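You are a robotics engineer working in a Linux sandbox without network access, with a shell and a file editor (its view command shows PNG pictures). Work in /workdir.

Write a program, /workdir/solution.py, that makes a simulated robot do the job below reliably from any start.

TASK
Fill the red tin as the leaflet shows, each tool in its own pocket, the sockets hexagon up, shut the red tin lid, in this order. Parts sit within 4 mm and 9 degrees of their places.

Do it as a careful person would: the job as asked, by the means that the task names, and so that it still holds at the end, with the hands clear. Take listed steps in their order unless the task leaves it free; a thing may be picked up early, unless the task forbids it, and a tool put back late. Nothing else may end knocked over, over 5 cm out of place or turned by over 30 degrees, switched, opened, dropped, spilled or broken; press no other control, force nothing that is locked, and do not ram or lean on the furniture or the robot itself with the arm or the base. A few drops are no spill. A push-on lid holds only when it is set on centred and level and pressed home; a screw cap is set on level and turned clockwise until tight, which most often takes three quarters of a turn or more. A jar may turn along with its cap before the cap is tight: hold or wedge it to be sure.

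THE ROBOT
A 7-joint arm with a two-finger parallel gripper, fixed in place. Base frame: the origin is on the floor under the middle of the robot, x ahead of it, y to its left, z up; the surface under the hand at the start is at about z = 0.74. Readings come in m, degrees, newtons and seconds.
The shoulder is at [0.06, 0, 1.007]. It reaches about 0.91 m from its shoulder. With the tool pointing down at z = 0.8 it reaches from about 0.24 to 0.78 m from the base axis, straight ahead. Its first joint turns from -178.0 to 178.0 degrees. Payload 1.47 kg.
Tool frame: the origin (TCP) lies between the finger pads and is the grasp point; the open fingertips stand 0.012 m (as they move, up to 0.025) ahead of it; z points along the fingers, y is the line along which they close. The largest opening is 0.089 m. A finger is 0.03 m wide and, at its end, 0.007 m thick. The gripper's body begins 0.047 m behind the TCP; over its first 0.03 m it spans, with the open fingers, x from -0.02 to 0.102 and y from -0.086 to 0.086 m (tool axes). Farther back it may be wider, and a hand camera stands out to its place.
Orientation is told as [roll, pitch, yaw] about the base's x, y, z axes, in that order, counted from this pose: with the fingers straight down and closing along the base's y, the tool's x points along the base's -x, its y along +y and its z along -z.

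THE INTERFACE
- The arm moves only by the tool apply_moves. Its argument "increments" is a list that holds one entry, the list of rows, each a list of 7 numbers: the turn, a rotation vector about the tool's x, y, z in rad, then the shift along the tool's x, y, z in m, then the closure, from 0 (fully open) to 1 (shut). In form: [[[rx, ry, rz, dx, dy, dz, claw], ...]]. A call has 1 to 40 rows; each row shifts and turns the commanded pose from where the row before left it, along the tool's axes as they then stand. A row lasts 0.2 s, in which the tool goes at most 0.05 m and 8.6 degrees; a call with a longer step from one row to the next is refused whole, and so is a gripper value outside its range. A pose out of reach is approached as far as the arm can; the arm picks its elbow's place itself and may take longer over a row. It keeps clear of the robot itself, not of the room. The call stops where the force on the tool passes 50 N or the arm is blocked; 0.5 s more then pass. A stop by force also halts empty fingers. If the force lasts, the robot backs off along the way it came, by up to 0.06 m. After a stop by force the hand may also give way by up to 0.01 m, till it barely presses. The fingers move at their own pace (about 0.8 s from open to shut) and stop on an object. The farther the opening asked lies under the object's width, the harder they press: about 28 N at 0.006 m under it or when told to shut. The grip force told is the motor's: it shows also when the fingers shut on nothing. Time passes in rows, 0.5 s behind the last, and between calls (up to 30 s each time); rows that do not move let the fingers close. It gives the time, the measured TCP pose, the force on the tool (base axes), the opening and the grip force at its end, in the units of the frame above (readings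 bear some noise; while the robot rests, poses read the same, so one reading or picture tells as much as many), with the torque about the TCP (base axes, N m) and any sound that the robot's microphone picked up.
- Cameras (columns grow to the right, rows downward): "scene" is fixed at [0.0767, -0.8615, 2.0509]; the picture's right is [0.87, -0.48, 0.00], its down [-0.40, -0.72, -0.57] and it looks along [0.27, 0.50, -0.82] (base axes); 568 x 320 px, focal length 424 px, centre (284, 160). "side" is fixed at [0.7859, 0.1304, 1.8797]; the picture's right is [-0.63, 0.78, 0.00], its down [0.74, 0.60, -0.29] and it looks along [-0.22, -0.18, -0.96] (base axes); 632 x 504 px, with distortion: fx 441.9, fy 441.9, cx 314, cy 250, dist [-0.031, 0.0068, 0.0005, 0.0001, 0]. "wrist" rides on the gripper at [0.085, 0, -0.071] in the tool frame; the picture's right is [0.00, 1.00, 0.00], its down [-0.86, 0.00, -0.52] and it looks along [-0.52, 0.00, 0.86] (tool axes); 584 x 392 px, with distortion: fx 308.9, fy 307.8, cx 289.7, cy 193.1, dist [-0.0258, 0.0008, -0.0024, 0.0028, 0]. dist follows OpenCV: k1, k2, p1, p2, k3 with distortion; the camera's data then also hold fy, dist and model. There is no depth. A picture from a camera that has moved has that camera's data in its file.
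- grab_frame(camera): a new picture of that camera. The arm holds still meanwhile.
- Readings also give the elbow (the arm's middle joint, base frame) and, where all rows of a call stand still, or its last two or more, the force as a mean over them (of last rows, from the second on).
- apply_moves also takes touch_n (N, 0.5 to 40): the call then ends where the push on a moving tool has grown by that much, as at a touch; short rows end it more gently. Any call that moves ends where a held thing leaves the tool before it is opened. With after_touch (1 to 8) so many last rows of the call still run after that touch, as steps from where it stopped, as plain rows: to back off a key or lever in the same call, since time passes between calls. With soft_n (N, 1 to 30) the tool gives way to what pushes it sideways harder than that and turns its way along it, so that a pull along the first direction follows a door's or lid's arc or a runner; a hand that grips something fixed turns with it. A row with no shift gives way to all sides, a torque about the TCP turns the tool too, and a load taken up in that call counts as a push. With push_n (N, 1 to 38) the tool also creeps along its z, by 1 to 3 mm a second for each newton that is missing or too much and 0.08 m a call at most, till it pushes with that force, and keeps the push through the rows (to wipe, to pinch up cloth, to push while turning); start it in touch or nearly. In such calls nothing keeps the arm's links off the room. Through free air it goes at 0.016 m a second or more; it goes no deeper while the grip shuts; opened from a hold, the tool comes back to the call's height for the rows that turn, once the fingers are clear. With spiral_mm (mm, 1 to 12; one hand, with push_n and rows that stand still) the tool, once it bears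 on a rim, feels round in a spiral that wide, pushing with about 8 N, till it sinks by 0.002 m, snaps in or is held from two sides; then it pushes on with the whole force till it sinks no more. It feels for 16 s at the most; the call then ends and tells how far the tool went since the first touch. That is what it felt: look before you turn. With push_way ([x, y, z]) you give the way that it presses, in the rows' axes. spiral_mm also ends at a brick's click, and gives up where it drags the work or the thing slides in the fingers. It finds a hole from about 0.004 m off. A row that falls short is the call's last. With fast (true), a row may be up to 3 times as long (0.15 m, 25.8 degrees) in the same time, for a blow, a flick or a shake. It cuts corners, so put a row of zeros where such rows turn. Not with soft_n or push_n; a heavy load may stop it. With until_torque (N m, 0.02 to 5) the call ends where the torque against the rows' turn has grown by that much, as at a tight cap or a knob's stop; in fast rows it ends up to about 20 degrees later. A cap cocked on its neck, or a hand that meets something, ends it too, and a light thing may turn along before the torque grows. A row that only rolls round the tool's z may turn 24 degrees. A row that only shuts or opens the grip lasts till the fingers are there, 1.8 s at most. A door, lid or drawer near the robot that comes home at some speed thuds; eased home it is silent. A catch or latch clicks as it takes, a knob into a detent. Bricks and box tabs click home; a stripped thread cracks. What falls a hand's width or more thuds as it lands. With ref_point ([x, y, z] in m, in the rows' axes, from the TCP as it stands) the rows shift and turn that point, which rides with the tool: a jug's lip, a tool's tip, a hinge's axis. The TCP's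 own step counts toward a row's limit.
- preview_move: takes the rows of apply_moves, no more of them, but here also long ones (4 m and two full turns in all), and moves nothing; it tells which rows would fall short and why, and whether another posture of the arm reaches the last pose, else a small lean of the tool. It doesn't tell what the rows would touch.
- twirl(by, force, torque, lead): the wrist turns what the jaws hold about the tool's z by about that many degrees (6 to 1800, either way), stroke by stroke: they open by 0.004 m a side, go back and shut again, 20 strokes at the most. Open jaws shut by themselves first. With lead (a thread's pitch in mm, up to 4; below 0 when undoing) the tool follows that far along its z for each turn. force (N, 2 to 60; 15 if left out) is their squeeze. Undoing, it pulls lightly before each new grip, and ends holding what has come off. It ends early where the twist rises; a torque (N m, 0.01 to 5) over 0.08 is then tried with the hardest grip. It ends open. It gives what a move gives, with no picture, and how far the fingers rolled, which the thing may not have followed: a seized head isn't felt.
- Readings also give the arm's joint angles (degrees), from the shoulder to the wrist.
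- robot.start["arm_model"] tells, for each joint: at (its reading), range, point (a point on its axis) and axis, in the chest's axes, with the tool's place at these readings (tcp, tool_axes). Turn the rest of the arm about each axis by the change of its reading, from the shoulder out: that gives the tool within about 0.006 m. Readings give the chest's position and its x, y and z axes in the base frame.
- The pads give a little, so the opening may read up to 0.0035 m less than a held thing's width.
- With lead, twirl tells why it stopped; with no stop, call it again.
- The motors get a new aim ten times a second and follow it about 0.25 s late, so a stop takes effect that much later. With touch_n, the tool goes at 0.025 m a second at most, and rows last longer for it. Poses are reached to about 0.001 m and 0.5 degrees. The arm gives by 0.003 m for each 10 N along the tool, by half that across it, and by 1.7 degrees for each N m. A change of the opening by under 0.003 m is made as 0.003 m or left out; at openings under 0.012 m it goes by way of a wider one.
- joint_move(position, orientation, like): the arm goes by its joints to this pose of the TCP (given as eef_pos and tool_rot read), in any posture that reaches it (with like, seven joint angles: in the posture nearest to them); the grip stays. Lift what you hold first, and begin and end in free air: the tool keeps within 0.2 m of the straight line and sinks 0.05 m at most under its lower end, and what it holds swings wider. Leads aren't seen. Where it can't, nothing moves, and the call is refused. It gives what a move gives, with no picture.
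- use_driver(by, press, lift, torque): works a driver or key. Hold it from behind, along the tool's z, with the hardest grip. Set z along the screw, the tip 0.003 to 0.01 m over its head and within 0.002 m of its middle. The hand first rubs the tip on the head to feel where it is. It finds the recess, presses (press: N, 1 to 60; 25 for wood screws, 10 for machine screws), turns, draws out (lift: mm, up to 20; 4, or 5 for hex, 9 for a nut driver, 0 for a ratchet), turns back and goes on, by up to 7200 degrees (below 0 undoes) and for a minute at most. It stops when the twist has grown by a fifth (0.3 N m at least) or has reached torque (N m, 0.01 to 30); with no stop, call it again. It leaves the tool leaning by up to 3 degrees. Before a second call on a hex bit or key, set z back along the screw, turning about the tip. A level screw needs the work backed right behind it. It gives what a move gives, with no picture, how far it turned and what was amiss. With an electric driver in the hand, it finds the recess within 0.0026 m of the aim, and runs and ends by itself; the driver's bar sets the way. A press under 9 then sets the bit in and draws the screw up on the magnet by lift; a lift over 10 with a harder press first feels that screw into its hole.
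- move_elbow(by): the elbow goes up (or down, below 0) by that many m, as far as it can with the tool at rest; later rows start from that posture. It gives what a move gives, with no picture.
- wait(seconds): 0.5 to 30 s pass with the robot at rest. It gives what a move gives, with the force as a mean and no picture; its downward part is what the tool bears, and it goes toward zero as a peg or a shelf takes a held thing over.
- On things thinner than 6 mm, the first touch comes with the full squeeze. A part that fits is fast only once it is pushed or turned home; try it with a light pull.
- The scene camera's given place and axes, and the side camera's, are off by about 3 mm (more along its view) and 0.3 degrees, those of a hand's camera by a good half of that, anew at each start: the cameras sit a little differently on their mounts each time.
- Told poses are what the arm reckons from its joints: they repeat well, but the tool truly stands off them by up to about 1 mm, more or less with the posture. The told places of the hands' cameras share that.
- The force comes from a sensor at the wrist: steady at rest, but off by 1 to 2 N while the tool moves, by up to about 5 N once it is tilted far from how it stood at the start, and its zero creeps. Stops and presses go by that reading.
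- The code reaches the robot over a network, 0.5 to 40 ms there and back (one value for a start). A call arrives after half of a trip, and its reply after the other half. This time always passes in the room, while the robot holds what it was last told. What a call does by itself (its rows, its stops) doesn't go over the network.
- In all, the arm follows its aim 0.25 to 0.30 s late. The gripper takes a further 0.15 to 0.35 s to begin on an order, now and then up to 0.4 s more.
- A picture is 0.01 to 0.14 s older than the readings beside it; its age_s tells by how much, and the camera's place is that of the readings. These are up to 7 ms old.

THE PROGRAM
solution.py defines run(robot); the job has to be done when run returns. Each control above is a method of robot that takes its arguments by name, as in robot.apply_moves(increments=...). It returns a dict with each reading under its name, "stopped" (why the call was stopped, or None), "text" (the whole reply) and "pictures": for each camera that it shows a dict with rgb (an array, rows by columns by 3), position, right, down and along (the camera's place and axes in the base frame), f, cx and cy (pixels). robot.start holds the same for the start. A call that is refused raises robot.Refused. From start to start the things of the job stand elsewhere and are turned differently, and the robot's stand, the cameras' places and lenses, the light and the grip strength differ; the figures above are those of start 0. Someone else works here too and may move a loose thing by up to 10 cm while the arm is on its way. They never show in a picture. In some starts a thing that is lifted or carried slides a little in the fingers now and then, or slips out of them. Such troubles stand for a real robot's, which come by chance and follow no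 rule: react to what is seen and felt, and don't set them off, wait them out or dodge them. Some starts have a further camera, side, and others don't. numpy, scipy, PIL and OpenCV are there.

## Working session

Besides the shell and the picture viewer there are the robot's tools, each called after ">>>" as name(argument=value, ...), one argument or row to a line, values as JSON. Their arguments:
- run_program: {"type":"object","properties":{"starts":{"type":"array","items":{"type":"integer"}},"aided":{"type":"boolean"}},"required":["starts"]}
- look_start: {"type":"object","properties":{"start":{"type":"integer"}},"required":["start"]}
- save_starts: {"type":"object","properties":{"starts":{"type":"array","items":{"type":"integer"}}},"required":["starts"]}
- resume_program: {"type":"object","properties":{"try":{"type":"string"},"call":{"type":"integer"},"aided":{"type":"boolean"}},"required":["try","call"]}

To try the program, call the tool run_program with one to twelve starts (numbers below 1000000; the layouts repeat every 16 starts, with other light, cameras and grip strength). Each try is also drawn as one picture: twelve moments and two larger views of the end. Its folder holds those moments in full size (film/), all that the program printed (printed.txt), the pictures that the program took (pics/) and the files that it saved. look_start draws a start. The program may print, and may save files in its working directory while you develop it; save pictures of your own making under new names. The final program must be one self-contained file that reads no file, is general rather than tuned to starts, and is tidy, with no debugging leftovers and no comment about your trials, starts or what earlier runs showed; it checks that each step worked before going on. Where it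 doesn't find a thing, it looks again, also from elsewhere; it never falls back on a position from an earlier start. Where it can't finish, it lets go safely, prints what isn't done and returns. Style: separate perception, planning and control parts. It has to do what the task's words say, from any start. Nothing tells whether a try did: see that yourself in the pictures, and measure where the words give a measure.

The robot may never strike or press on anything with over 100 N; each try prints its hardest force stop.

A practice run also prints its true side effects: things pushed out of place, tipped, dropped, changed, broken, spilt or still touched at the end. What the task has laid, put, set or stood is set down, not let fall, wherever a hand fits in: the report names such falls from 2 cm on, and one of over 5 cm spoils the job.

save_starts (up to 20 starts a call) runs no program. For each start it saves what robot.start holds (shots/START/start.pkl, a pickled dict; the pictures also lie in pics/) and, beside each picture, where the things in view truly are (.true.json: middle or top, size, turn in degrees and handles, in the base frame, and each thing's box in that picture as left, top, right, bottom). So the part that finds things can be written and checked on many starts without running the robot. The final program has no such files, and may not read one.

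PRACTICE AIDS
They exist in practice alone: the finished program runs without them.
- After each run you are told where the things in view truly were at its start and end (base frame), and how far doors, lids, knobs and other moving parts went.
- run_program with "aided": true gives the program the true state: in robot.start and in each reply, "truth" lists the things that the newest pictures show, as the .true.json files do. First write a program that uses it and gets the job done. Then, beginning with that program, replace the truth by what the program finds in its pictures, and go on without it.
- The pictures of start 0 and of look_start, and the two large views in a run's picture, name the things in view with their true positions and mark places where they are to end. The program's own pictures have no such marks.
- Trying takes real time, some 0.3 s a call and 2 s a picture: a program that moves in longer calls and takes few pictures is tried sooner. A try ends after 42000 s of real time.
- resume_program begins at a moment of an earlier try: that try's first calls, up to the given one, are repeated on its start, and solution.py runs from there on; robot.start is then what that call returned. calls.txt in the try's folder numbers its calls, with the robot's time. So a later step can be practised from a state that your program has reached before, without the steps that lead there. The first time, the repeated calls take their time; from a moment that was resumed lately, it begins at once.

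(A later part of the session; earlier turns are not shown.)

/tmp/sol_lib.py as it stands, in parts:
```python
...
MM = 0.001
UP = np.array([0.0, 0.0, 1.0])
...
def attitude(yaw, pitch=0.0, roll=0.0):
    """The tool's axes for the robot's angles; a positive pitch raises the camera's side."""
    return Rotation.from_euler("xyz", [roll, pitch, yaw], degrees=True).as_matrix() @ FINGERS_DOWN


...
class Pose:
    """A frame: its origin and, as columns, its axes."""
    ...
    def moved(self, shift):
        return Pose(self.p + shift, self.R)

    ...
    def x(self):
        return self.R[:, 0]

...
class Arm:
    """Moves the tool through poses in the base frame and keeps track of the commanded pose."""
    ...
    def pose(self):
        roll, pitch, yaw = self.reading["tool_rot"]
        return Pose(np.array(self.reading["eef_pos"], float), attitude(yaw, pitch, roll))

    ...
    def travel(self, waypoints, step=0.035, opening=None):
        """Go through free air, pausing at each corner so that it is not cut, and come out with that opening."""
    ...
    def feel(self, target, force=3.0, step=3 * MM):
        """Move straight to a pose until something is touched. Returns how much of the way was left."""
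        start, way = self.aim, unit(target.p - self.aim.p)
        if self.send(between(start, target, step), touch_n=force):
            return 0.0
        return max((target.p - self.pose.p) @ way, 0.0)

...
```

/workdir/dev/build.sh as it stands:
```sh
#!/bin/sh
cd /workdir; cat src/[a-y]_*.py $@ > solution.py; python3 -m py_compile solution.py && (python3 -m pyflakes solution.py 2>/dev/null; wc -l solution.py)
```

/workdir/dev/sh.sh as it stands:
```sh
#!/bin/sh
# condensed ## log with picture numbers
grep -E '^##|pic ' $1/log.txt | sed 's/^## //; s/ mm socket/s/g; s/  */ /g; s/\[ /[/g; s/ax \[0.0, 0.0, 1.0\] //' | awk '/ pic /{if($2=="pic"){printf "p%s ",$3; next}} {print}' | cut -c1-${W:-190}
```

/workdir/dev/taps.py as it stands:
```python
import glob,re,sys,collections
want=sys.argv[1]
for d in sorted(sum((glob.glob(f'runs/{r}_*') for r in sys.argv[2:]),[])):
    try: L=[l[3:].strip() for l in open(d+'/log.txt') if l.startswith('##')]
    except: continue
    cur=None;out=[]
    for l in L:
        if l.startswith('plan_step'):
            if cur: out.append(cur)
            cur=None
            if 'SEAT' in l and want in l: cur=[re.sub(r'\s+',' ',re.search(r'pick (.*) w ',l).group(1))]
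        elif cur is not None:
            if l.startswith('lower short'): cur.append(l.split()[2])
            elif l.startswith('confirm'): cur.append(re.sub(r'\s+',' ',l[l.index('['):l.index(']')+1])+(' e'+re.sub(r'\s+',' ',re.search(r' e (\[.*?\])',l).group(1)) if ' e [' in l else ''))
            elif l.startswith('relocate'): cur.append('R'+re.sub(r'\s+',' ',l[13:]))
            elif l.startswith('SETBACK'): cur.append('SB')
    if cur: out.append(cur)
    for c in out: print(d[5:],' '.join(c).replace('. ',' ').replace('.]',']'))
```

View /tmp/o.png

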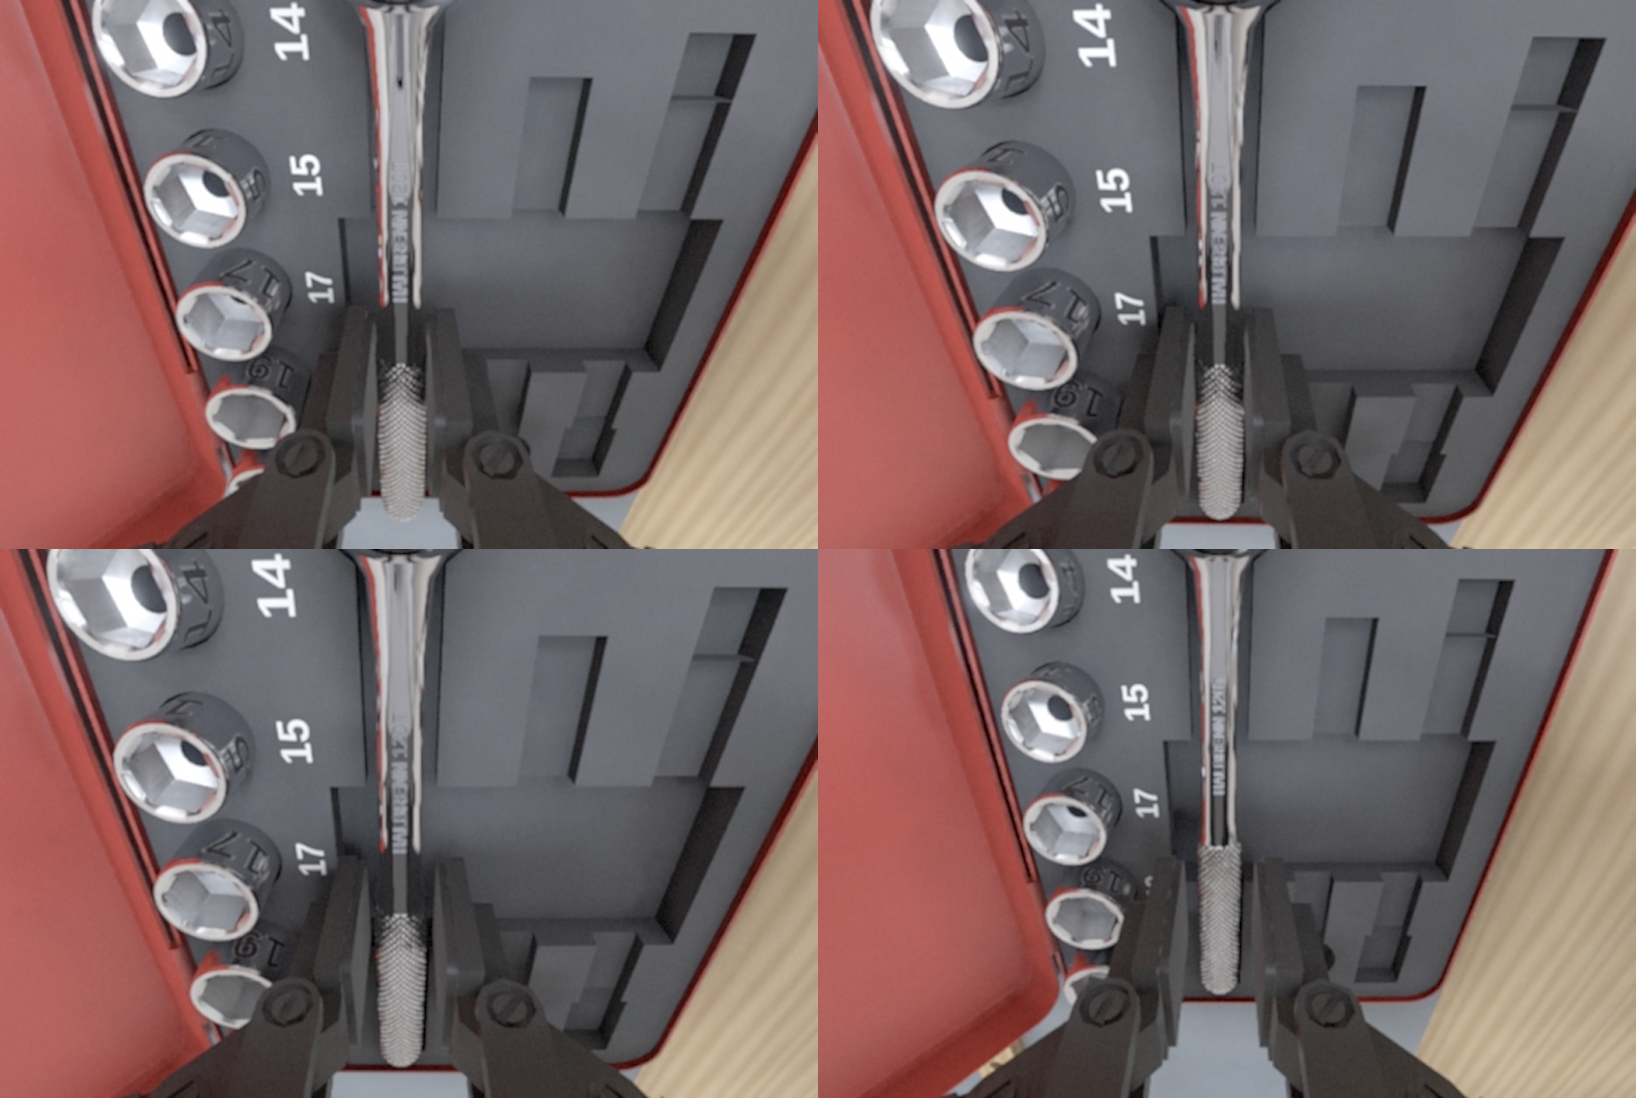

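```bash
cd /workdir && cat > dev/ratest.py <<'E'


def run(robot):
    np.set_printoptions(precision=2,suppress=True,linewidth=200)
    arm=Arm(robot); arm.claw=1.0
    R=attitude(90)
    place=Pose(np.array([0.5691,-0.0170,0.7867]),R)
    for dx in (0.8,0,-0.8,-1.6,1.6):
        for dy in (0,-0.8,-1.6,0.8,1.6):
            p=place.moved(np.array([dx,dy,0])*MM)
            arm.travel([p.moved(UP*0.0125)],0.012)
            arm.feel(p.moved(-UP*5*MM),3,2.5*MM); a=arm.pose.p[2]-place.p[2]; t1=arm.reading['wrist_torque']
            if a>1.6*MM: arm.feel(p.moved(-UP*1*MM),7,2*MM)
            r=arm.reading; print(dx,dy,(arm.pose.p-place.p)*1e3,'first %.1f'%(a*1e3),r['tool_rot'],'F',r['contact_force'],'T',r['wrist_torque'],r['gripper_width'])
        d=robot.grab_frame(camera='wrist'); print([(t['centre'],t['yaw'],t['tilt']) for t in d['truth'] if 'large' in t['name']],r['eef_pos'])
E
dev/build.sh dev/ratest.py
```

```text
2047 solution.py
```

>>> resume_program(
  try="024_start135",
  call=489,
  aided=true,
)

```text
start 135: the program ran to its end; ended at 975 s after 78 calls; force stops 0; side effects: tin ratchet is still touched; picture: runs/026_start135/film.png
truly, at the start (base frame, m): twenty-two millimetre chrome socket middle [0.612, 0.208, 0.767], turned -54.0 degrees; nineteen millimetre chrome socket middle [0.538, 0.21, 0.767], turned 92.0 degrees; seventeen millimetre chrome socket middle [0.552, 0.266, 0.767], turned 83.0 degrees; fifteen millimetre chrome socket middle [0.749, 0.083, 0.767], turned 15.0 degrees; fourteen millimetre chrome socket middle [0.446, 0.283, 0.755], turned -30.0 degrees; thirteen millimetre chrome socket middle [0.434, -0.031, 0.755], turned 144.0 degrees; twelve millimetre chrome socket middle [0.75, 0.173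, 0.767], turned 23.0 degrees; eleven millimetre chrome socket middle [0.583, 0.096, 0.767], turned -32.0 degrees; ten millimetre chrome socket middle [0.484, 0.3, 0.755], turned -120.0 degrees; red cross bit middle [0.692, 0.133, 0.769], turned -90.0 degrees; yellow hex bit middle [0.692, 0.253, 0.769], turned -90.0 degrees; green star bit middle [0.692, 0.163, 0.769], turned -90.0 degrees; blue flat bit middle [0.692, 0.103, 0.769], turned -90.0 degrees; orange square bit middle [0.692, 0.193, 0.769], turned -90.0 degrees; white triangle bit middle [0.692, 0.223, 0.769], turned -90.0 degrees; large knurled ratchet middle [0.581, -0.282, 0.771], turned 0.0 degrees
truly, at the end (base frame, m): twenty-two millimetre chrome socket middle [0.612, 0.038, 0.772], turned -54.0 degrees; nineteen millimetre chrome socket middle [0.612, 0.0, 0.772], turned 93.0 degrees; seventeen millimetre chrome socket middle [0.612, -0.035, 0.772], turned 83.0 degrees; fifteen millimetre chrome socket middle [0.612, -0.067, 0.772], turned 15.0 degrees; fourteen millimetre chrome socket middle [0.612, -0.098, 0.772], turned 15.0 degrees; thirteen millimetre chrome socket middle [0.613, -0.127, 0.772], turned 144.0 degrees; twelve millimetre chrome socket middle [0.612, -0.154, 0.772], turned 39.0 degrees; eleven millimetre chrome socket middle [0.612, -0.182, 0.772], turned -62.0 degrees; ten millimetre chrome socket middle [0.612, -0.208, 0.772], turned -120.0 degrees; large knurled ratchet middle [0.569, -0.038, 0.782], turned -90.0 degrees; small knurled ratchet middle [0.569, -0.334, 0.772], turned 0.0 degrees; long chrome extension middle [0.567, -0.376, 0.765], turned 0.0 degrees; short chrome extension middle [0.524, -0.458, 0.754], turned 137.0 degrees; red tin lid middle [0.702,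 -0.081, 0.822], turned to 130.0 degrees (shut 0.0, open 130.0); red tin middle [0.554, -0.082, 0.762], turned -90.0 degrees; grey work board middle [0.617, -0.082, 0.752], turned -90.0 degrees
truly, parts that move: red tin lid turns from 0 (shut) to 130 (open) degrees: 130 at the start, 130 to 130 on the way, 130 at the end
irst 1.7 [0.0, 0.0, 90.2] F [-2.9, 0.1, 3.5] T [0.07, 0.04, 0.09] 0.0147
0.8 1.6 [1.1 1.4 7.4] first 7.4 [0.0, 0.0, 90.1] F [-0.3, 0.1, -2.2] T [0.05, -0.01, 0.0] 0.0147
[([0.569, -0.038, 0.782], -90.0, 6)] [0.5702, -0.0156, 0.7941]
0 0 [ 0.4 -0.1  2.7] first 3.7 [0.0, -0.1, 90.2] F [0.0, -0.6, 3.1] T [-0.08, 0.03, 0.07] 0.0147
0 -0.8 [ 0.6 -0.7  2.6] first 2.7 [-0.3, 0.3, 89.9] F [0.0, 0.7, 4.1] T [-0.08, -0.02, 0.15] 0.0147
0 -1.6 [ 0.7 -1.9  2.6] first 3.1 [0.2, -0.2, 90.0] F [0.3, 0.5, -0.6] T [-0.14, 0.01, 0.05] 0.0147
0 0.8 [0.2 1.1 1.6] first 1.6 [0.3, 0.0, 90.1] F [-1.5, 0.1, 3.8] T [0.11, 0.06, 0.05] 0.0147
0 1.6 [-0.1  1.   1.5] first 1.5 [0.4, 0.0, 90.1] F [-0.4, -0.1, -2.0] T [0.02, -0.01, 0.01] 0.0147
[([0.568, -0.038, 0.776], -90.0, 8)] [0.569, -0.016, 0.7882]
-0.8 0 [-0.6  0.3  1.4] first 1.6 [-0.4, 0.1, 89.9] F [0.3, 0.5, 3.0] T [0.1, -0.05, 0.06] 0.0147
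-0.8 -0.8 [ 0.1 -1.1  2.3] first 3.4 [0.1, 0.0, 90.1] F [1.1, -1.0, 2.6] T [-0.04, -0.11, 0.18] 0.0147
-0.8 -1.6 [-0.7 -1.5  2.7] first 2.9 [-0.2, 0.0, 90.1] F [0.8, 0.0, -0.6] T [-0.11, -0.06, 0.11] 0.0147
-0.8 0.8 [-1.1  1.1  7.5] first 7.5 [0.1, 0.1, 89.9] F [-0.4, -0.1, -1.6] T [0.08, -0.03, 0.01] 0.0147
-0.8 1.6 [-1.   1.2  7.3] first 7.3 [0.1, 0.0, 89.9] F [-0.4, -0.1, -1.9] T [0.08, 0.0, 0.01] 0.0147
[([0.567, -0.038, 0.783], -90.0, 10)] [0.5681, -0.0158, 0.794]
-1.6 0 [-1.1  0.1  1.6] first 1.7 [-0.2, 0.0, 90.1] F [0.8, 1.2, 3.1] T [-0.01, -0.01, 0.08] 0.0147
-1.6 -0.8 [-0.5 -1.1  2.1] first 3.9 [-0.3, 0.2, 90.2] F [0.6, -0.7, 2.5] T [-0.05, -0.02, 0.06] 0.0147
-1.6 -1.6 [-0.8 -1.9  2.3] first 3.1 [-0.1, -0.2, 90.2] F [0.0, 0.6, 4.5] T [-0.02, -0.01, 0.12] 0.0147
-1.6 0.8 [-1.3  0.6  1.4] first 1.4 [0.1, -0.2, 90.1] F [0.3, -1.0, -2.1] T [0.06, -0.07, 0.1] 0.0147
-1.6 1.6 [-1.5  2.2  7.5] first 7.7 [-0.1, 0.2, 90.1] F [-0.5, -0.3, -2.0] T [0.09, -0.04, 0.01] 0.0147
[([0.566, -0.038, 0.782], -90.0, 11)] [0.5676, -0.0148, 0.7942]
1.6 0 [ 1.  -0.4  5.4] first 5.3 [0.2, 0.1, 90.0] F [-0.4, 0.0, -1.8] T [0.04, -0.02, 0.0] 0.0143
1.6 -0.8 [1.4 0.  5.8] first 5.9 [-0.1, -0.1, 90.1] F [-3.2, -0.1, 1.9] T [0.12, 0.08, 0.07] 0.0143
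1.6 -1.6 [ 1.1 -1.7  5.1] first 4.9 [-0.2, 0.0, 90.1] F [-0.5, -0.1, -2.1] T [0.07, -0.05, 0.01] 0.0143
1.6 0.8 [2.7 0.5 7.1] first 7.1 [0.2, -0.2, 89.6] F [-0.4, -0.2, -2.2] T [0.08, -0.03, 0.01] 0.0143
1.6 1.6 [2.  1.8 7.5] first 7.5 [0.0, 0.2, 90.0] F [-0.7, -0.2, -1.7] T [0.08, -0.06, 0.01] 0.0143
[([0.569, -0.038, 0.782], -90.0, 12)] [0.5711, -0.0152, 0.7942]
```

```bash
cd /workdir && head -5 runs/026_start135/printed.txt; python3 - <<'E'
import glob,cv2,numpy as np
f=sorted(glob.glob('runs/026_start135/pics/*wrist.png'))
a=cv2.imread('runs/024_start135/pics/'+sorted(x.split('/')[-1] for x in glob.glob('runs/024_start135/pics/*wrist.png'))[4])
ims=[cv2.resize(x,None,fx=1.4,fy=1.4,interpolation=cv2.INTER_CUBIC) for x in (cv2.imread(f[-3]),a)]
o=np.hstack(ims); o=(255*(o/255.)**0.6).astype(np.uint8); cv2.imwrite('/tmp/o.png',o)
E
```

```text
0.8 0 [0.2 0.3 2.5] first 4.7 [0.1, 0.3, 90.1] F [-0.7, 0.0, -2.1] T [0.05, -0.03, -0.02] 0.0147
0.8 -0.8 [ 0.8 -0.6  3.3] first 4.6 [-0.1, -0.3, 90.1] F [-0.9, 0.0, -1.7] T [0.01, -0.02, 0.01] 0.0147
0.8 -1.6 [ 0.8 -1.4  2.8] first 4.4 [0.1, 0.1, 90.1] F [-0.4, -0.2, -2.1] T [0.06, -0.04, 0.02] 0.0147
0.8 0.8 [1.4 0.7 1.6] first 1.7 [0.0, 0.0, 90.2] F [-2.9, 0.1, 3.5] T [0.07, 0.04, 0.09] 0.0147
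0.8 1.6 [1.1 1.4 7.4] first 7.4 [0.0, 0.0, 90.1] F [-0.3, 0.1, -2.2] T [0.05, -0.01, 0.0] 0.0147
```

View /tmp/o.png

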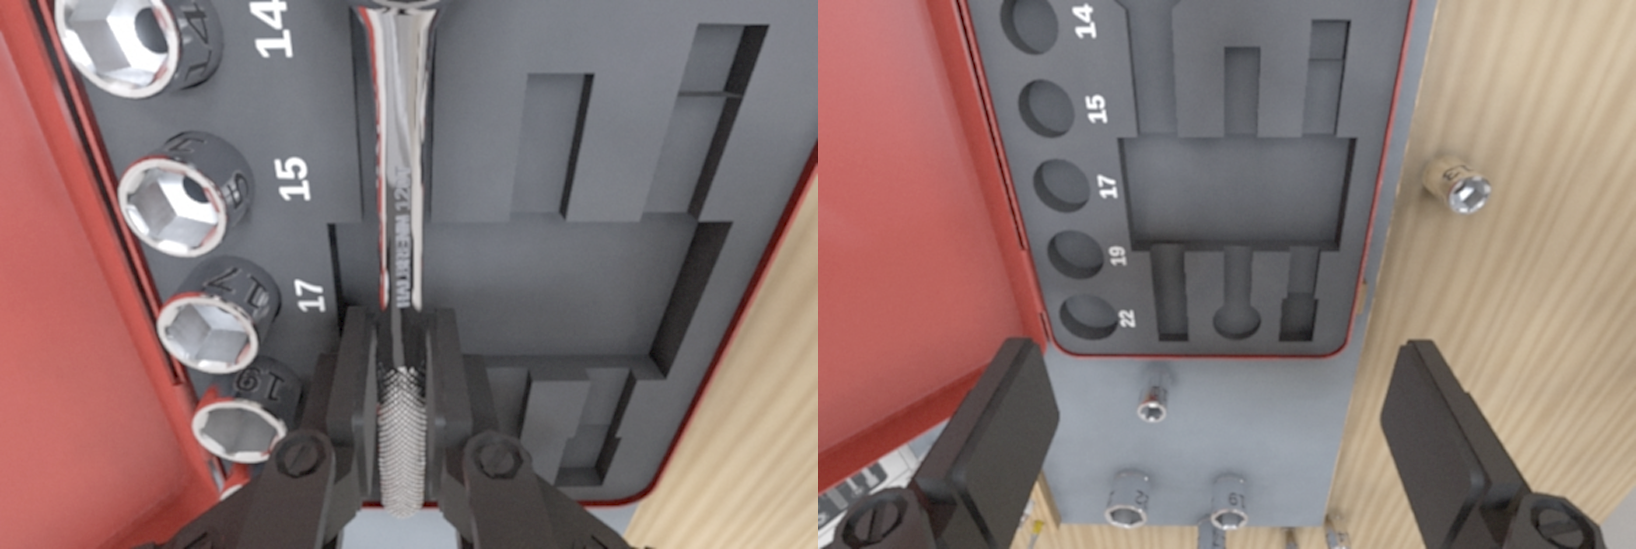

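```bash
cd /workdir && for k in 'small ratchet' 'long ext' 'short ext'; do echo "-- $k"; python3 dev/taps.py "$k" 020 021 024 | cut -c10-190 | sed 's/place \[[^]]*\]//'; done
```

```text
-- small ratchet
105 [180 -1 0]  [ 14 -251.7 -4.6] e[ 0.1 0.5 -7.1] R[-0.1 0.1 0.2] 0.0
108 [-180 0 0]  [ 14.3 -252.2 -4.7] e[ 0.2 -0.6 -7.6] R[-0.6 -0.4 -0 ] 0.4
111 [180 0 -0]  [ 14.5 -251.9 -4.6] e[ 0.5 -0 -7.6] R[-0.2 0.2 0.3] 0.0
96 [-180 -0 0]  [ 13.9 -252.1 -4.9] e[-0.3 -0.1 -7.9] R[ 0.3 -0.3 -0.2] 0.1
99 [-180 0 0]  [ 14.3 -252.2 -5.5] e[-0.2 0 -8.6] R[ 0.3 0.2 -0.3] -0.1
112 [-180 0 0]  [ 15.1 -252.2 -4.9] e[ 1.6 0.1 -6.8] R[ 0.4 0 -0.1] -0.4
113 [-180 0 0]  [ 14.2 -251.9 -4.6] e[-0.4 0.3 -7.8] R[ 0.1 -0.5 0.1] 5.7 -0.2
115 [180 0 -0]  [ 14.2 -251.8 -5.1] e[-0.5 0 -8.1] R[ 0.5 -0.2 0.2] -0.5
118 [-180 0 0]  [ 14.1 -251.9 -4.8] e[-0.1 0.4 -7.8] R[ 0.4 -0.5 0.2] -0.0
120 [-180 0 0]  [ 14.3 -252.3 -3.9] e[ 0.9 0.5 -5.5] R[ 0.4 -0.3 0.1] 0.3
122 [180 0 -0]  [ 14.1 -252.3 -5.2] e[-0.3 -0.2 -7.3] R[ 0.2 -0.2 0.7] -1.5
125 [-180 0 0]  [ 13.7 -252.2 -4.6] e[ 0.3 0.4 -7.5] R[ 0.6 -0.3 -0 ] 0.4
126 [180 0 0]  [ 14.4 -252.1 -4.8] e[ 0.7 -0.4 -7.2] R[-0.1 -0.2 -0.2] 5.4 -0.0
128 [-180 -0 -0]  [ 14.7 -251.9 -4.2] R[ 0.3 -0.2 0.1] 0.4
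129 [180 -0 0]  [ 14.5 -252.1 -4.8] R[0.1 0 0.1] 0.4
130 [180 -0 0]  [ 14.6 -252 -4.8] R[ 0.4 -0.3 -0 ] 6.1 0.6
131 [-180 0 0]  [ 14.4 -252.2 -4.2] R[ 0.1 -0.2 -0.1] 0.8
132 [-180 -0 -0]  [ 14.1 -252.2 -4.7] R[ 0.6 -0.1 -0.1] 0.5
133 [-180 -0 0]  [ 14 -252 -4.6] R[ 0 -0.3 -0 ] 0.8
134 [180 -0 0]  [ 14.3 -251.8 -4.5] SB
134 [-179 -0 -0]  [ 9.1 -250.8 -5 ] R[ 0.1 0 -0.2] 0.3
135 [-180 -0 -0]  [ 14.5 -250.9 -4.8] R[ 0.6 0.3 -0.2] 0.1
-- long ext
105 [180 1 0]  [ 11.7 -294.4 -5.4] e[-0.3 -0.2 -0.8] R[-0 0.1 -0.1] -0.5
108 [-180 0 -0]  [ 11.8 -294.8 -4.6] e[-0.3 -1.2 -0.4] R[-0.7 0.1 -0.3] -0.0
111 [180 0 0]  [ 12 -294.2 -5.4] e[-0 -0.4 -1.4] R[-0.2 0.2 -0.2] -0.4
96 [91 -1 -0]  [-128.5 -234.9 -22.1] e[-0.7 -0.8 -0.1] R[-0.3 -0.2 0.1] 0.2
99 [180 0 0]  [ 12.2 -294.6 -5.4] e[-0.3 -0.3 -1.5] R[-0.2 -0.2 -0.1] 0.8
112 [91 -1 -0]  [-127.8 -235.7 -22.2] e[ 0.7 -1 0.9] R[-0.5 -0.2 0.2] -0.4
113 [-109 -1 0]  [-135.5 -146.4 -22.1] e[-1.1 -0.1 -0.3] R[ 0 -0.1 -0.1] 0.1
115 [180 0 0]  [ 11.8 -294.5 -5 ] e[-0.9 -0.7 -1 ] R[ 0.3 0.5 -0.6] 0.1
118 [-180 0 -0]  [ 11.9 -294.5 -5 ] e[-0.3 -0.2 -0.9] R[ 0.6 0.2 -0.1] -0.0
120 [180 7 -0]  [ 12.2 -294.7 -5 ] e[0.8 0 0.4] R[-0.5 0.7 -0.6] -1.3
122 [180 0 0]  [ 11.7 -294.4 -5.4] e[-0.8 -0.3 -0.6] R[-1 -0.1 -0.9] -1.0 SB
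125 [180 1 0]  [ 11.4 -294.6 -5.5] e[ 0 -0 -1.4] R[-0.5 0.2 0 ] -1.1
126 [180 1 0]  [ 11.6 -294.7 -5 ] e[-0.2 -1 -0.4] R[-0.2 -0.2 0.1] -0.7
128 [91 -1 -0]  [-127.8 -234.9 -21.7] R[ 0.1 -0.1 -0.3] 0.7
129 [-109 -1 0]  [-135.2 -146.3 -22.2] R[ 0.1 0.8 -0.2] -0.1
130 [180 1 0]  [ 12.2 -294.5 -4.6] R[ 0.2 -0 0.3] 0.7
131 [180 0 0]  [ 12 -294.5 -5.2] R[-0.3 -0.5 0.1] 3.9 -1.0
132 [116 1 -0]  [-173.2 -250.8 -22 ] R[ 0.3 0 -0.5] 0.9
133 [180 0 0]  [ 11.6 -294.2 -5.3] R[-0.1 0.1 -0 ] -0.8
134 [180 0 0]  [ 12 -294.2 -5.2] R[-0.3 -0.2 -0.1] 0.2
135 [180 0 0]  [ 12 -294.2 -4.8] R[ 0.1 0.5 -0.3] 1.1
-- short ext
105 [91 -4 -0]  [-150 -320.2 -22 ] e[0 1 0.6] R[-0.1 0 -0.3] -0.4
108 [91 -3 -0]  [-149.9 -380.4 -21.5] e[-1.1 -0.7 0.6] R[-0.9 -0.2 -0.7] 0.0
111 [89 3 -0]  [ -78.9 -397.8 -21.8] e[-0 0.2 0.2] R[-0.5 0.2 0.3] -0.4
96 [90 -3 -0]  [-169.2 -259.8 -21.7] e[-0.4 0.3 0.3] R[-0.2 0.1 -0 ] -0.6
99 [92 -3 -0]  [-149.7 -278.9 -21.8] e[-0.2 0.5 0 ] R[ 0.1 -0.2 -0.2] -0.2
112 [89 -3 -0]  [-167.9 -260.3 -21.8] e[ 0.5 -0.4 1.4] R[ 0.3 -0.2 0.3] -0.5
113 [104 0 -0]  [ -48.3 -395.6 -16.9] e[ 0.9 -3.3 -1.1] R[ 0.1 0 -0.3] -0.9
113 [91 -0 -0]  [-51 -75.1 3.2] e[-0.5 0.2 -1 ] R[0.2 0 0 ] -0.8
115 [90 -2 -0]  [-149.6 -280.5 -21.6] e[-0.2 0.4 0.4] R[ 0.3 0.5 -0.8] 0.2
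118 [73 -3 -0]  [-151.8 -304 -21.7] e[-0.1 0.4 0.3] R[ 0.5 0.4 -0.5] -0.6
120 [-12 -9 5]  [-107.7 -377.2 -21.7] e[0.9 0.5 1.8] R[-0.4 -0.4 0.3] -1.0
122 [90 -3 -0]  [-149.4 -300.7 -21.7] e[ 0.1 -0.3 1.1] R[ 0.1 0.2 -0.5] -0.1
125 [83 -7 0]  [ -68 -390.2 -16.2] e[ 0.7 0.3 -0 ] R[-0.2 -0.1 -0.2] -0.3
126 [88 -8 -5]  [ -70.7 -359.4 -11.8] e[ 0.3 -0.6 -0.1] R[-0.5 -0.1 0.3] -0.7
128 [-129 1 10]  [ -58.3 -367.7 -12.8] R[ 0.3 -0 -0.1] 0.6
128 [89 -0 -0]  [-49.4 -78.7 3.1] SB
129 [103 -5 -5]  [ -47.7 -396 -17.8] R[ 1 0.9 -1.2] 0.8
129 [89 -3 -0]  [-150.8 -79.6 -21.8] R[ 0.3 0.2 -0.6] -0.7
130 [142 2 -0]  [ -34.8 -409.5 -21.9] SB
130 [147 8 -0]  [ -43.3 -451.2 -21.9] R[ 0 -0.4 0.2] -1.2
131 [90 -2 -0]  [-149 -279.4 -21.4] R[ 0 -0.3 -0.2] -0.6
132 [-158 -3 10]  [ -70.5 -395.4 -21.9] R[-0.1 0.2 -0 ] -1.6
133 [ 38 -2 -10]  [ 0.7 -419.2 -21.6] R[ 0.7 0.4 -0.6] -0.5
134 [73 -3 -0]  [-151.8 -303.8 -21.9] R[ 0 0 -0] -1.0
135 [90 -2 -0]  [-151.2 -379.9 -21.3] R[ 0 0.4 -0.6] -0.0
```

```bash
cd /workdir && cat src/e_parts.py src/f_details.py
```

```text
# ======================================================================================
# Perception: finding and measuring the tools
# ======================================================================================

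EVEN_ODDS = 0.42        # evidence above this speaks for a tool, below it against
STAND_INS = [SOCKETS[0], SOCKETS[1], SOCKETS[3], SOCKETS[7], BITS[0]]


@cache
def skin(kind, standing):
    """Patches of a tool's surface in its own frame: place, normal, area, evidence layer, and whether it mirrors."""
    patches = []

    def add_disc(centre, frame, radius, layer, mirror):
        for share, count in ((0.28, 5), (0.66, 10), (0.89, 14)):
            for way in circle(count) @ frame.T:
                patches.append([*(centre + share * radius * way), *frame[:, 2], np.pi * radius ** 2 / 29, layer, mirror])

    for index, (start, end, radius) in enumerate(kind.body):
        painted = kind.family == "bit" and index == 0
        start += kind.sink if painted and standing else 0
        count = int(np.ceil((end - start) / (4 * MM if kind.half_length > 0.05 else 2.5 * MM)))
        for along, (y, z, _) in product(start + (np.arange(count) + 0.5) / count * (end - start), circle(20)):
            area = (end - start) / count * 2 * np.pi * radius / 20
            patches.append([along, radius * y, radius * z, 0, y, z, area, BRIGHT, not painted])
    if kind.head:
        place, radius, half = kind.head
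        add_disc(np.array([place, 0, half]), np.eye(3), radius - 1.5 * MM, ANY, False)
    elif standing:
        add_disc(np.array([kind.half_length, 0, 0]), turn((0, 1, 0), 90), kind.body[-1, 2], ANY, False)
    patches = np.array(patches, float)
    return patches[:, :3], patches[:, 3:6], patches[:, 6] / MM ** 2, patches[:, 7].astype(int), patches[:, 8] > 0


def telling_patches(part, eye):
    """The patches that stand out when seen from a point: their places, apparent areas in mm2, and layers.

    Chrome stands out only where it mirrors what is above; elsewhere it takes on the look of the ground.
    """
    places, normals, areas, layers, mirror = skin(part.kind, part.standing)
    sight = unit(part.pose.local(eye) - places)
    facing = dot(sight, normals)
    upward = (2 * facing[:, None] * normals - sight) @ part.pose.R[2]
    areas = areas * np.maximum(facing, 0) * np.where(mirror, np.clip(0.5 + 1.5 * upward, 0, 1), 1)
    telling = areas >= 0.03 * areas.max()
    return places[telling], areas[telling], layers[telling]


def support(evidences, part, changes):
    """For small changes of a part's pose (shift, yaw, pitch): the area that stands out, and the area in sight."""
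    turns = Rotation.from_rotvec(np.outer(changes[:, 3], UP) + np.outer(changes[:, 4], part.pose.y)).as_matrix()
    middle, (outstanding, in_sight) = changed(part, changes.mean(axis=0)), np.zeros((2, len(changes)))
    for evidence in evidences:
        places, areas, layers = telling_patches(middle, evidence.view.camera.p)
        points = part.pose.p + changes[:, None, :3] + (places @ part.pose.R.T) @ turns.transpose(0, 2, 1)
        found = evidence.view.at(evidence.maps, points)
        outstanding += np.where(layers == ANY, found[..., ANY], found[..., BRIGHT]) @ areas
        in_sight += found[..., KNOWN] @ areas
    return outstanding, in_sight


def unrest(part, changes, bench):
    """For small changes of a lying part's pose: a penalty for reaching into the ground, and a slight one for height."""
    along = np.concatenate([np.linspace(start, end, 5) for start, end, _ in part.kind.body])
    axes = part.pose.x + np.cross(np.outer(changes[:, 3], UP) + np.outer(changes[:, 4], part.pose.y), part.pose.x)
    places = part.pose.p + changes[:, None, :3] + along[:, None] * axes[:, None]
    sunk = (bench.floor(places, foam=TROUGH_W) + np.repeat(part.kind.body[:, 2], 5) - places[..., 2]).max(axis=1) / MM
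    return 0.03 * np.maximum(sunk - 0.3, 0) ** 2 + 0.002 * changes[:, 2] / MM


def changed(part, change):
    rotation = Rotation.from_rotvec(change[3] * UP + change[4] * part.pose.y).as_matrix()
    return Part(part.kind, Pose.along(part.pose.p + change[:3], rotation @ part.pose.x))


@dataclass(frozen=True, eq=False)
class Match:
    """How well the pictures bear out a part."""
    part: Part
    score: float        # mm2 that speak for it less those against, over all views
    quality: float      # the share of it that stands out
    views: float        # how many whole views of it that amounts to

    @staticmethod
    def of(evidences, part):
        (outstanding,), (in_sight,) = support(evidences, part, np.zeros((1, 5)))
        whole = telling_patches(part, part.pose.p + UP)[1].sum()
        return Match(part, outstanding - EVEN_ODDS * in_sight, outstanding / max(in_sight, 1), in_sight / max(whole, 1))


def climb(rate, spread, rounds=10):
    """The change that a function of many changes rates highest, by a narrowing random search around none."""
    chance, best = np.random.default_rng(0), np.zeros(len(spread))
    for _ in range(rounds):
        steps = chance.normal(size=(8 * np.count_nonzero(spread), len(spread))) * spread
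        steps = np.vstack([steps, -steps])
        good = steps[np.argsort(-rate(best + steps))[:len(steps) // 5]]
        best, spread = best + good.mean(axis=0), 0.4 * spread + 0.6 * np.sqrt(np.mean(good ** 2, axis=0))
    return best


def fit_part(evidences, bench, part, spread, rounds=10):
    """The pose near the given one that the evidence bears out best; standing parts keep their height."""
    evidences = [evidence for evidence in evidences if evidence.sees(part.pose.p)]
    lever = max(part.kind.half_length, 0.02)

    def rate(changes):
        outstanding, in_sight = support(evidences, part, changes)
        return outstanding - EVEN_ODDS * in_sight - (0 if part.standing else in_sight.mean() * unrest(part, changes, bench))

    freedom = np.array([1, 1, 0, 0, 0] if part.standing else [1, 1, 0.7, 1.3 / lever, 0.7 / lever])
    return Match.of(evidences, changed(part, climb(rate, spread * freedom, rounds)))


def footprint(part, step):
    """What stands out of a part seen from above, as a grid of areas around its middle."""
    places, areas, _ = telling_patches(part, part.pose.p + UP)
    reach = int(part.kind.half_length / step) + 3
    cells = np.round((places @ part.pose.R.T)[:, :2] / step).astype(int) + reach
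    grid = np.zeros((2 * reach + 1,) * 2, np.float32)
    np.add.at(grid, tuple(cells.T), areas)
    return cv2.GaussianBlur(grid, (0, 0), 0.7)


def proposals(evidences, bench, window, kinds):
    """Rough poses of these kinds, standing or lying, wherever a window of the ground looks like them."""
    tin, step, margin = bench.tin, 2 * MM, max(kind.half_length for kind in kinds)
    ground = plane_grid(tin, *(window + (-margin, margin)), step)
    places = tin.local(ground)[..., :2]
    ground = ground + floor_level(places)[..., None] * UP
    inside = np.all((places >= window[:, 0]) & (places <= window[:, 1]), axis=-1)

    @cache
    def odds(height):
        layers = mean_evidence(evidences, ground + height * UP)
        return ((layers[..., ANY] + layers[..., BRIGHT]) / 2 - 0.3) * np.minimum(layers[..., KNOWN], 1)

    for kind, standing in product(kinds, (True, False)):
        if standing and not kind.upright:
            continue
        axes = [UP] if standing else circle(16 if kind.upright else 60)
        height = (30 * MM if kind.family == "socket" else 22 * MM) if standing else (7 * MM if kind.family == "bit" else 17 * MM)
        best, choice = np.zeros(inside.shape), np.zeros(inside.shape, int)
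        for index, axis in enumerate(axes):
            shape = footprint(Part(kind, Pose.along(np.zeros(3), axis)), step)
            score = cv2.filter2D(odds(height), -1, shape, borderType=cv2.BORDER_CONSTANT) * inside
            best, choice = np.maximum(best, score), np.where(score > best, index, choice)
        peaks = np.argwhere((best == ndimage.maximum_filter(best, 11)) & (best > 0.5))
        for row, column in sorted(peaks, key=lambda at: -best[tuple(at)])[:20 if kind.upright else 6]:
            axis, foot = tin.R @ axes[choice[row, column]], ground[row, column]
            if standing:
                yield from bench.stands(kind, foot)
            else:
                centre = foot + UP * (kind.radius if kind.upright else 10 * MM)
                yield from (Part(kind, Pose.along(centre, way * axis)) for way in ((1,) if kind.family == "socket" else (1, -1)))


def intersect(a, b):
    """Whether two parts would pass through each other."""
    axis = a.pose.point(np.outer(np.linspace(-1, 1, 15) * (a.kind.half_length - 3 * MM), (1, 0, 0)))
    return min(solid.distance(axis).min() for solid in part_solids(b)) < a.kind.body[:, 2].min() - 3 * MM


def find_parts(views, bench, window, missing, others):
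    """The loose tools in a window of the ground. Sockets and bits come as stand-ins of their family."""
    def merit(match):
        part = match.part
        in_rack = part.kind.family == "bit" and part.standing and any(rack.distance(part.pose.p) < 0.01 for rack in bench.racks)
        return match.score * (2.5 if in_rack else 1)

    families = {kind.family for kind in missing}
    kinds = [kind for kind in STAND_INS if kind.family in families]
    kinds += [kind for kind in missing if not kind.upright and all(other.kind is not kind for other in others)]
    evidences, found = [Evidence(view, bench, others) for view in views], []
    for group in ([k for k in kinds if k.half_length > 0.05], [k for k in kinds if k.half_length <= 0.05]):
        rough = proposals(evidences, bench, window, group) if group else ()
        for match in sorted((fit_part(evidences, bench, part, 3.5 * MM) for part in rough), key=merit, reverse=True):
            part = match.part
            if any(intersect(part, other) or (other.kind is part.kind and not part.kind.upright)
                   for other in [earlier.part for earlier in found] + list(others)):
                continue
            match = Match.of(evidences, part)
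            if match.quality > 0.48 and match.views > 0.6 and match.score > 8:
                found.append(match)
                for evidence in evidences:
                    evidence.discount([part])
    return found

# ======================================================================================
# Perception: which tool it is, and which way up
# ======================================================================================

SHANK_SHADE = np.array([-0.55, 0.15, 0.05])      # the tone of a bit's side less that of its ring


@dataclass(frozen=True)
class Rim:
    """The upper edge of a standing socket."""
    centre: np.ndarray
    axis: np.ndarray
    radius: float
    contrast: float = 0.0

    @staticmethod
    def of(socket):
        axis = socket.pose.x * np.sign(socket.pose.x[2])
        return Rim(socket.pose.p + socket.kind.half_length * axis, axis, socket.kind.radius)

    def socket(self):
        kind = min(SOCKETS, key=lambda kind: abs(kind.radius - 0.2 * MM - self.radius))
        return Part(kind, Pose.along(self.centre - kind.half_length * self.axis, self.axis))


def fit_rim(views, rim, shift, rise=0.0, tilt=0.0, grow=0.0):
    """The circle near the given one that is brightest just inside and darkest just outside."""
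    frame = Pose.along(rim.centre, rim.axis)
    ring = circle(48)[:, :2] @ frame.R[:, 1:].T

    def tilted(changes):
        return Rotation.from_rotvec(changes[:, 3:5] @ frame.R[:, 1:].T).as_matrix()

    def rate(changes):
        spokes, total, seen = ring @ tilted(changes).transpose(0, 2, 1), 0, 1e-3
        for view in views:
            band = max(0.9 * np.linalg.norm(view.camera.p - rim.centre) / view.focal[0], 0.4 * MM)
            inner, outer = (view.at(view.grey, rim.centre + changes[:, None, :3] + spokes * (rim.radius + changes[:, None, 5:] + side))
                            for side in (-band, band))
            clear = view.at(view.free, rim.centre + rim.radius * ring) > 0.5
            step = (inner - outer) / (inner + outer + 60)
            total, seen = total + (step / np.sqrt(np.abs(step) + 0.05)) @ clear, seen + clear.sum()
        return total / seen

    best = climb(rate, np.array([shift, shift, rise, np.radians(tilt), np.radians(tilt), grow]), rounds=14)[None]
    return Rim(rim.centre + best[0, :3], tilted(best)[0] @ rim.axis, rim.radius + best[0, 5], rate(best)[0])


def find_rim(views, socket):
    """The rim of a socket that stands about there, upright unless it clearly leans or is raised."""
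    rough = Rim.of(socket)
    upright = max((fit_rim(views, replace(rough, radius=rough.radius + more), 1.2 * MM, grow=0.8 * MM)
                   for more in (-1.5 * MM, 0, 1.5 * MM)), key=lambda rim: rim.contrast)
    leaning = max((fit_rim(views, replace(upright, centre=upright.centre + UP * rise), 1.2 * MM, 2 * MM, 10, 0.6 * MM)
                   for rise in (-4 * MM, 0, 4 * MM)), key=lambda rim: rim.contrast)
    if leaning.contrast < 1.25 * upright.contrast:
        return upright
    return leaning if angle_between(leaning.axis, UP) > 6 else replace(leaning, axis=UP)


def ring_size(view, rim):
    """The diameter of the bright ring on a socket's top, and the weight that this reading deserves.

    The ring is hard to measure where it mirrors the dark hand.
    """
    step = 0.1 * MM
    spokes = circle(48)[:, :2] @ Pose.along(rim.centre, rim.axis).R[:, 1:].T
    spokes = spokes[view.at(view.free, rim.centre + rim.radius * spokes) > 0.5]
    if len(spokes) < 16:
        return 2 * rim.radius - 2 * MM, (3 * MM) ** -2
    radii = rim.radius - 0.9 * MM + np.arange(-40, 41) * step
    grey = view.at(view.grey, rim.centre + spokes[:, None] * radii[:, None])
    blur = 1.2 * np.linalg.norm(view.camera.p - rim.centre) / view.focal[0] / step
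    ridge = -ndimage.gaussian_filter1d(grey, blur, axis=1, order=2) * blur ** 2
    peak = 27 + ridge.mean(axis=0)[27:54].argmax()
    clarity = np.percentile(ridge[:, peak] / (grey[:, peak] + 30), 25)
    return 2 * radii[peak], (0.15 * MM + 0.9 * MM * max(1 - clarity / 0.075, 0) ** 1.5) ** -2


def near_side(view, part, radius, along, around):
    """Points on the side of a part that faces the camera; rows go round it, columns along it."""
    facing = unit(part.pose.local(view.camera.p) * (0, 1, 1))
    spokes = np.outer(np.cos(np.radians(around)), facing) + np.outer(np.sin(np.radians(around)), np.cross(facing, (1, 0, 0)))
    return part.pose.point(radius * spokes[:, None] + np.outer(along, (1, 0, 0)))


def hexagon_ahead(views, socket):
    """Above zero if the socket's axis points to its hexagon: its number is printed on that half."""
    along, votes = np.arange(-13, 13.1, 0.25) * MM, []
    half = (along > 1.4 * MM) & (along < 7.6 * MM)
    for view in views:
        points = near_side(view, socket, socket.kind.radius - 0.3 * MM, along, np.linspace(-55, 55, 31))
        if view.at(view.free, points).min() > 0.5 and 15 < angle_between(socket.pose.x, view.camera.p - socket.pose.p) < 165:
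            detail = np.abs(ndimage.gaussian_filter1d(np.log(view.at(view.grey, points) + 25), 2.5, axis=1, order=1))
            votes.append(np.log((detail[:, half].mean() + 1e-3) / (detail[:, half[::-1]].mean() + 1e-3)))
    return np.mean(votes) if votes else 0.0


def shank_tint(views, bit):
    """The tone of a bit's painted shank."""
    tones = [view.at(view.tone, near_side(view, bit, 3.2 * MM, np.linspace(-2.5, 2.5, 5) * MM, np.linspace(-30, 30, 5)))
             for view in views]
    return np.median(np.reshape(tones, (-1, 3)), axis=0)


def tint_gap(a, b):
    return np.linalg.norm((a - b) / (0.8, 0.25, 0.1))


@dataclass(eq=False)
class Sighting:
    """A loose tool as last seen. A socket's size and a bit's colour are known only from a close look."""
    part: Part
    studied: bool = False
    out_of_reach: bool = False
    failed_grips: list = field(default_factory=list)
    rings: list = field(default_factory=list)       # readings of a socket's ring, with their weights
    tint: np.ndarray = None

    @property
    def given_up(self):
        return self.out_of_reach or len(self.failed_grips) >= 4

    def misfit(self, kind, bench):
        """How unlike a kind of its family it is."""
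        if kind.family == "bit":
            return tint_gap(self.tint, bench.tints[kind.colour] + SHANK_SHADE) ** 2
        if kind.family == "socket":
            sizes, weights = np.transpose(self.rings + [(self.part.kind.ring, (2.5 * MM) ** -2)])
            return np.sum(np.log1p((sizes - kind.ring) ** 2 * weights / 4))
        return float(self.part.kind is not kind)


def identify(sightings, kinds, bench):
    """The sighting for each kind, so that the whole family fits best."""
    misfits = np.array([[sighting.misfit(kind, bench) + 3 * sighting.given_up for sighting in sightings] for kind in kinds])
    return {kinds[row]: sightings[column] for row, column in zip(*linear_sum_assignment(misfits))}


def study(views, bench, place, missing, others):
    """The tool that close views show at about this place, or None."""
    found = find_parts(views, bench, bench.tin.local(place)[:2, None] + (-0.016, 0.016), missing, others)
    if not found:
        return None
    part = min(found, key=lambda match: np.linalg.norm((match.part.pose.p - place)[:2])).part
    part = fit_part([Evidence(view, bench, others) for view in views], bench, part, 1.5 * MM).part
    if part.kind.family == "bit":
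        return Sighting(part, studied=True, tint=shank_tint(views, part))
    if part.kind.family != "socket":
        return Sighting(part, studied=True)
    if not part.standing:
        return Sighting(part if hexagon_ahead(views, part) > 0 else part.reversed(), studied=True)
    rim = find_rim(views, part)
    if hexagon_ahead(views, rim.socket()) < -0.2:
        return Sighting(rim.socket().reversed(), studied=True)
    return Sighting(rim.socket(), studied=True, rings=[ring_size(view, rim) for view in views])


def confirm(view, bench, sighting, others):
    """Whether a last look before the grip still shows a tool in its place; a socket is measured once more."""
    part = sighting.part
    if part.kind.family == "socket" and not part.fallen:
        rim = fit_rim([view], Rim.of(part), 0.7 * MM, grow=0.3 * MM)
        shift = rim.centre - Rim.of(part).centre
        if rim.contrast > 0.15 and np.linalg.norm(shift) < 2.5 * MM:
            sighting.part = Part(part.kind, part.pose.moved(shift))
            sighting.rings.append(ring_size(view, rim))
            return True
    match = Match.of([Evidence(view, bench, others)], part)
    return match.quality > 0.4 or match.views < 0.1


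def in_its_seat(views, bench, kind, others):
    """Whether close views show this kind of tool where it belongs."""
    seated = Part(kind, bench.tin @ kind.seat)
    if kind.family == "bit":
        tint = shank_tint(views, seated)
        return tint_gap(tint, bench.tints[kind.colour] + SHANK_SHADE) < tint_gap(tint, bench.tints["hole"])
    if kind.family == "socket":
        rim = fit_rim(views, Rim.of(seated), 0.7 * MM, 1 * MM, grow=0.3 * MM)
        return rim.contrast > 0.15 and np.linalg.norm(rim.centre - Rim.of(seated).centre) < 3.5 * MM
    match = fit_part([Evidence(view, bench, others) for view in views], bench, seated, 2 * MM)
    return match.quality > 0.5 and match.part.at_home(bench.tin)


def lid_angle(view, tin):
    """The angle at which the lid best covers what is red in a view from above."""
    red = soft(view.tone @ (0, 0.5, -2) / 0.8) - 0.5

    def covered(angle):
        return np.sum((red * view.free)[view.shows(lid_solid(tin, angle))])

    rough = max(np.arange(0, LID_OPEN + 1, 5), key=covered)
    return max(np.clip(rough + np.arange(-4, 5), 0, LID_OPEN), key=covered)
```

```bash
cd /workdir && W=170 dev/sh.sh runs/024_start128 | awk '/SEAT large/{c=1} c' | grep -v '^lower' | tail -32; echo; W=170 dev/sh.sh runs/024_start130 | tail -18
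```

```text
p203 p204 p205 p206 study 4 views short extension [-49.4 -78.7 3.1] ax [0.02, 0.99, 0.11] 
plan_step SEAT short extension pick [89. -0. -0.] place [90. 6. 0.] w 11.2 o 23.2 goal [-51.9 -79.5 4.7] 
p207 confirm short extension [-49.4 -78.7 3.1] ax [0.02, 0.99, 0.11] 
SETBACK shortexte the fingers did not close on the tool as they should call 790 pic 207 ['pick_up', 'carry_out', 'put_away', '_put2']
p208 p209 p210 p211 study 4 views short extension [-51. -79.9 -1. ] ax [0.03, 1.0, -0.01] 
p212 p213 in_its_seat checktin 14s [57.9 -15.6 3. ] 
in_its_seat checktin 13s [57.9 -44.8 3. ] 
in_its_seat checktin 12s [57.9 -72.9 3. ] 
in_its_seat checktin 11s [57.9 -100.1 3. ] 
in_its_seat checktin 10s [57.9 -126.4 3. ] 
in_its_seat checktin red bit [16. -78. 5.] 
in_its_seat checktin yellow bit [16. -102. 5.] 
in_its_seat checktin green bit [16. -126. 5.] 
in_its_seat checktin blue bit [-16. -78. 5.] 
in_its_seat checktin orange bit [-16. -102. 5.] 
in_its_seat checktin white bit [-16. -126. 5.] 
in_its_seat checktin short extension [-51.9 -79.5 -0.3] ax [0.0, 1.0, 0.0] 
p214 p215 in_its_seat checktin 22s [57.9 119.7 3. ] 
in_its_seat checktin 19s [57.9 81.9 3. ] 
in_its_seat checktin 17s [57.9 47.2 3. ] 
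in_its_seat checktin 15s [57.9 14.9 3. ] 
in_its_seat checktin large ratchet [14.1 43.1 -1. ] ax [-0.0, -1.0, 0.0] 
in_its_seat checktin small ratchet [-20. 63.6 -1. ] ax [0.0, 1.0, 0.0] 
in_its_seat checktin long extension [-51.9 59.8 -0.3] ax [0.0, 1.0, 0.0] 
p216 lid_angle 130.0 
swing_lid True 
p217 lid_angle 80.0 
swing_lid True 
p218 lid_angle 0.0 
press_lid True 
CPU 131
END 845 calls 218 pics 1547.0 s

in_its_seat checktin orange bit [-16. -102. 5.] 
in_its_seat checktin white bit [-16. -126. 5.] 
in_its_seat checktin short extension [-51.9 -79.5 -0.3] ax [0.0, 1.0, 0.0] 
p260 p261 in_its_seat checktin 22s [57.9 119.7 3. ] 
in_its_seat checktin 19s [57.9 81.9 3. ] 
in_its_seat checktin 17s [57.9 47.2 3. ] 
in_its_seat checktin 15s [57.9 14.9 3. ] 
in_its_seat checktin large ratchet [14.1 43.1 -1. ] ax [-0.0, -1.0, 0.0] 
in_its_seat checktin small ratchet [-20. 63.6 -1. ] ax [0.0, 1.0, 0.0] 
in_its_seat checktin long extension [-51.9 59.8 -0.3] ax [0.0, 1.0, 0.0] 
p262 lid_angle 130.0 
swing_lid True 
p263 lid_angle 80.0 
swing_lid True 
p264 lid_angle 0.0 
press_lid True 
CPU 155
END 983 calls 264 pics 1773.2 s
```

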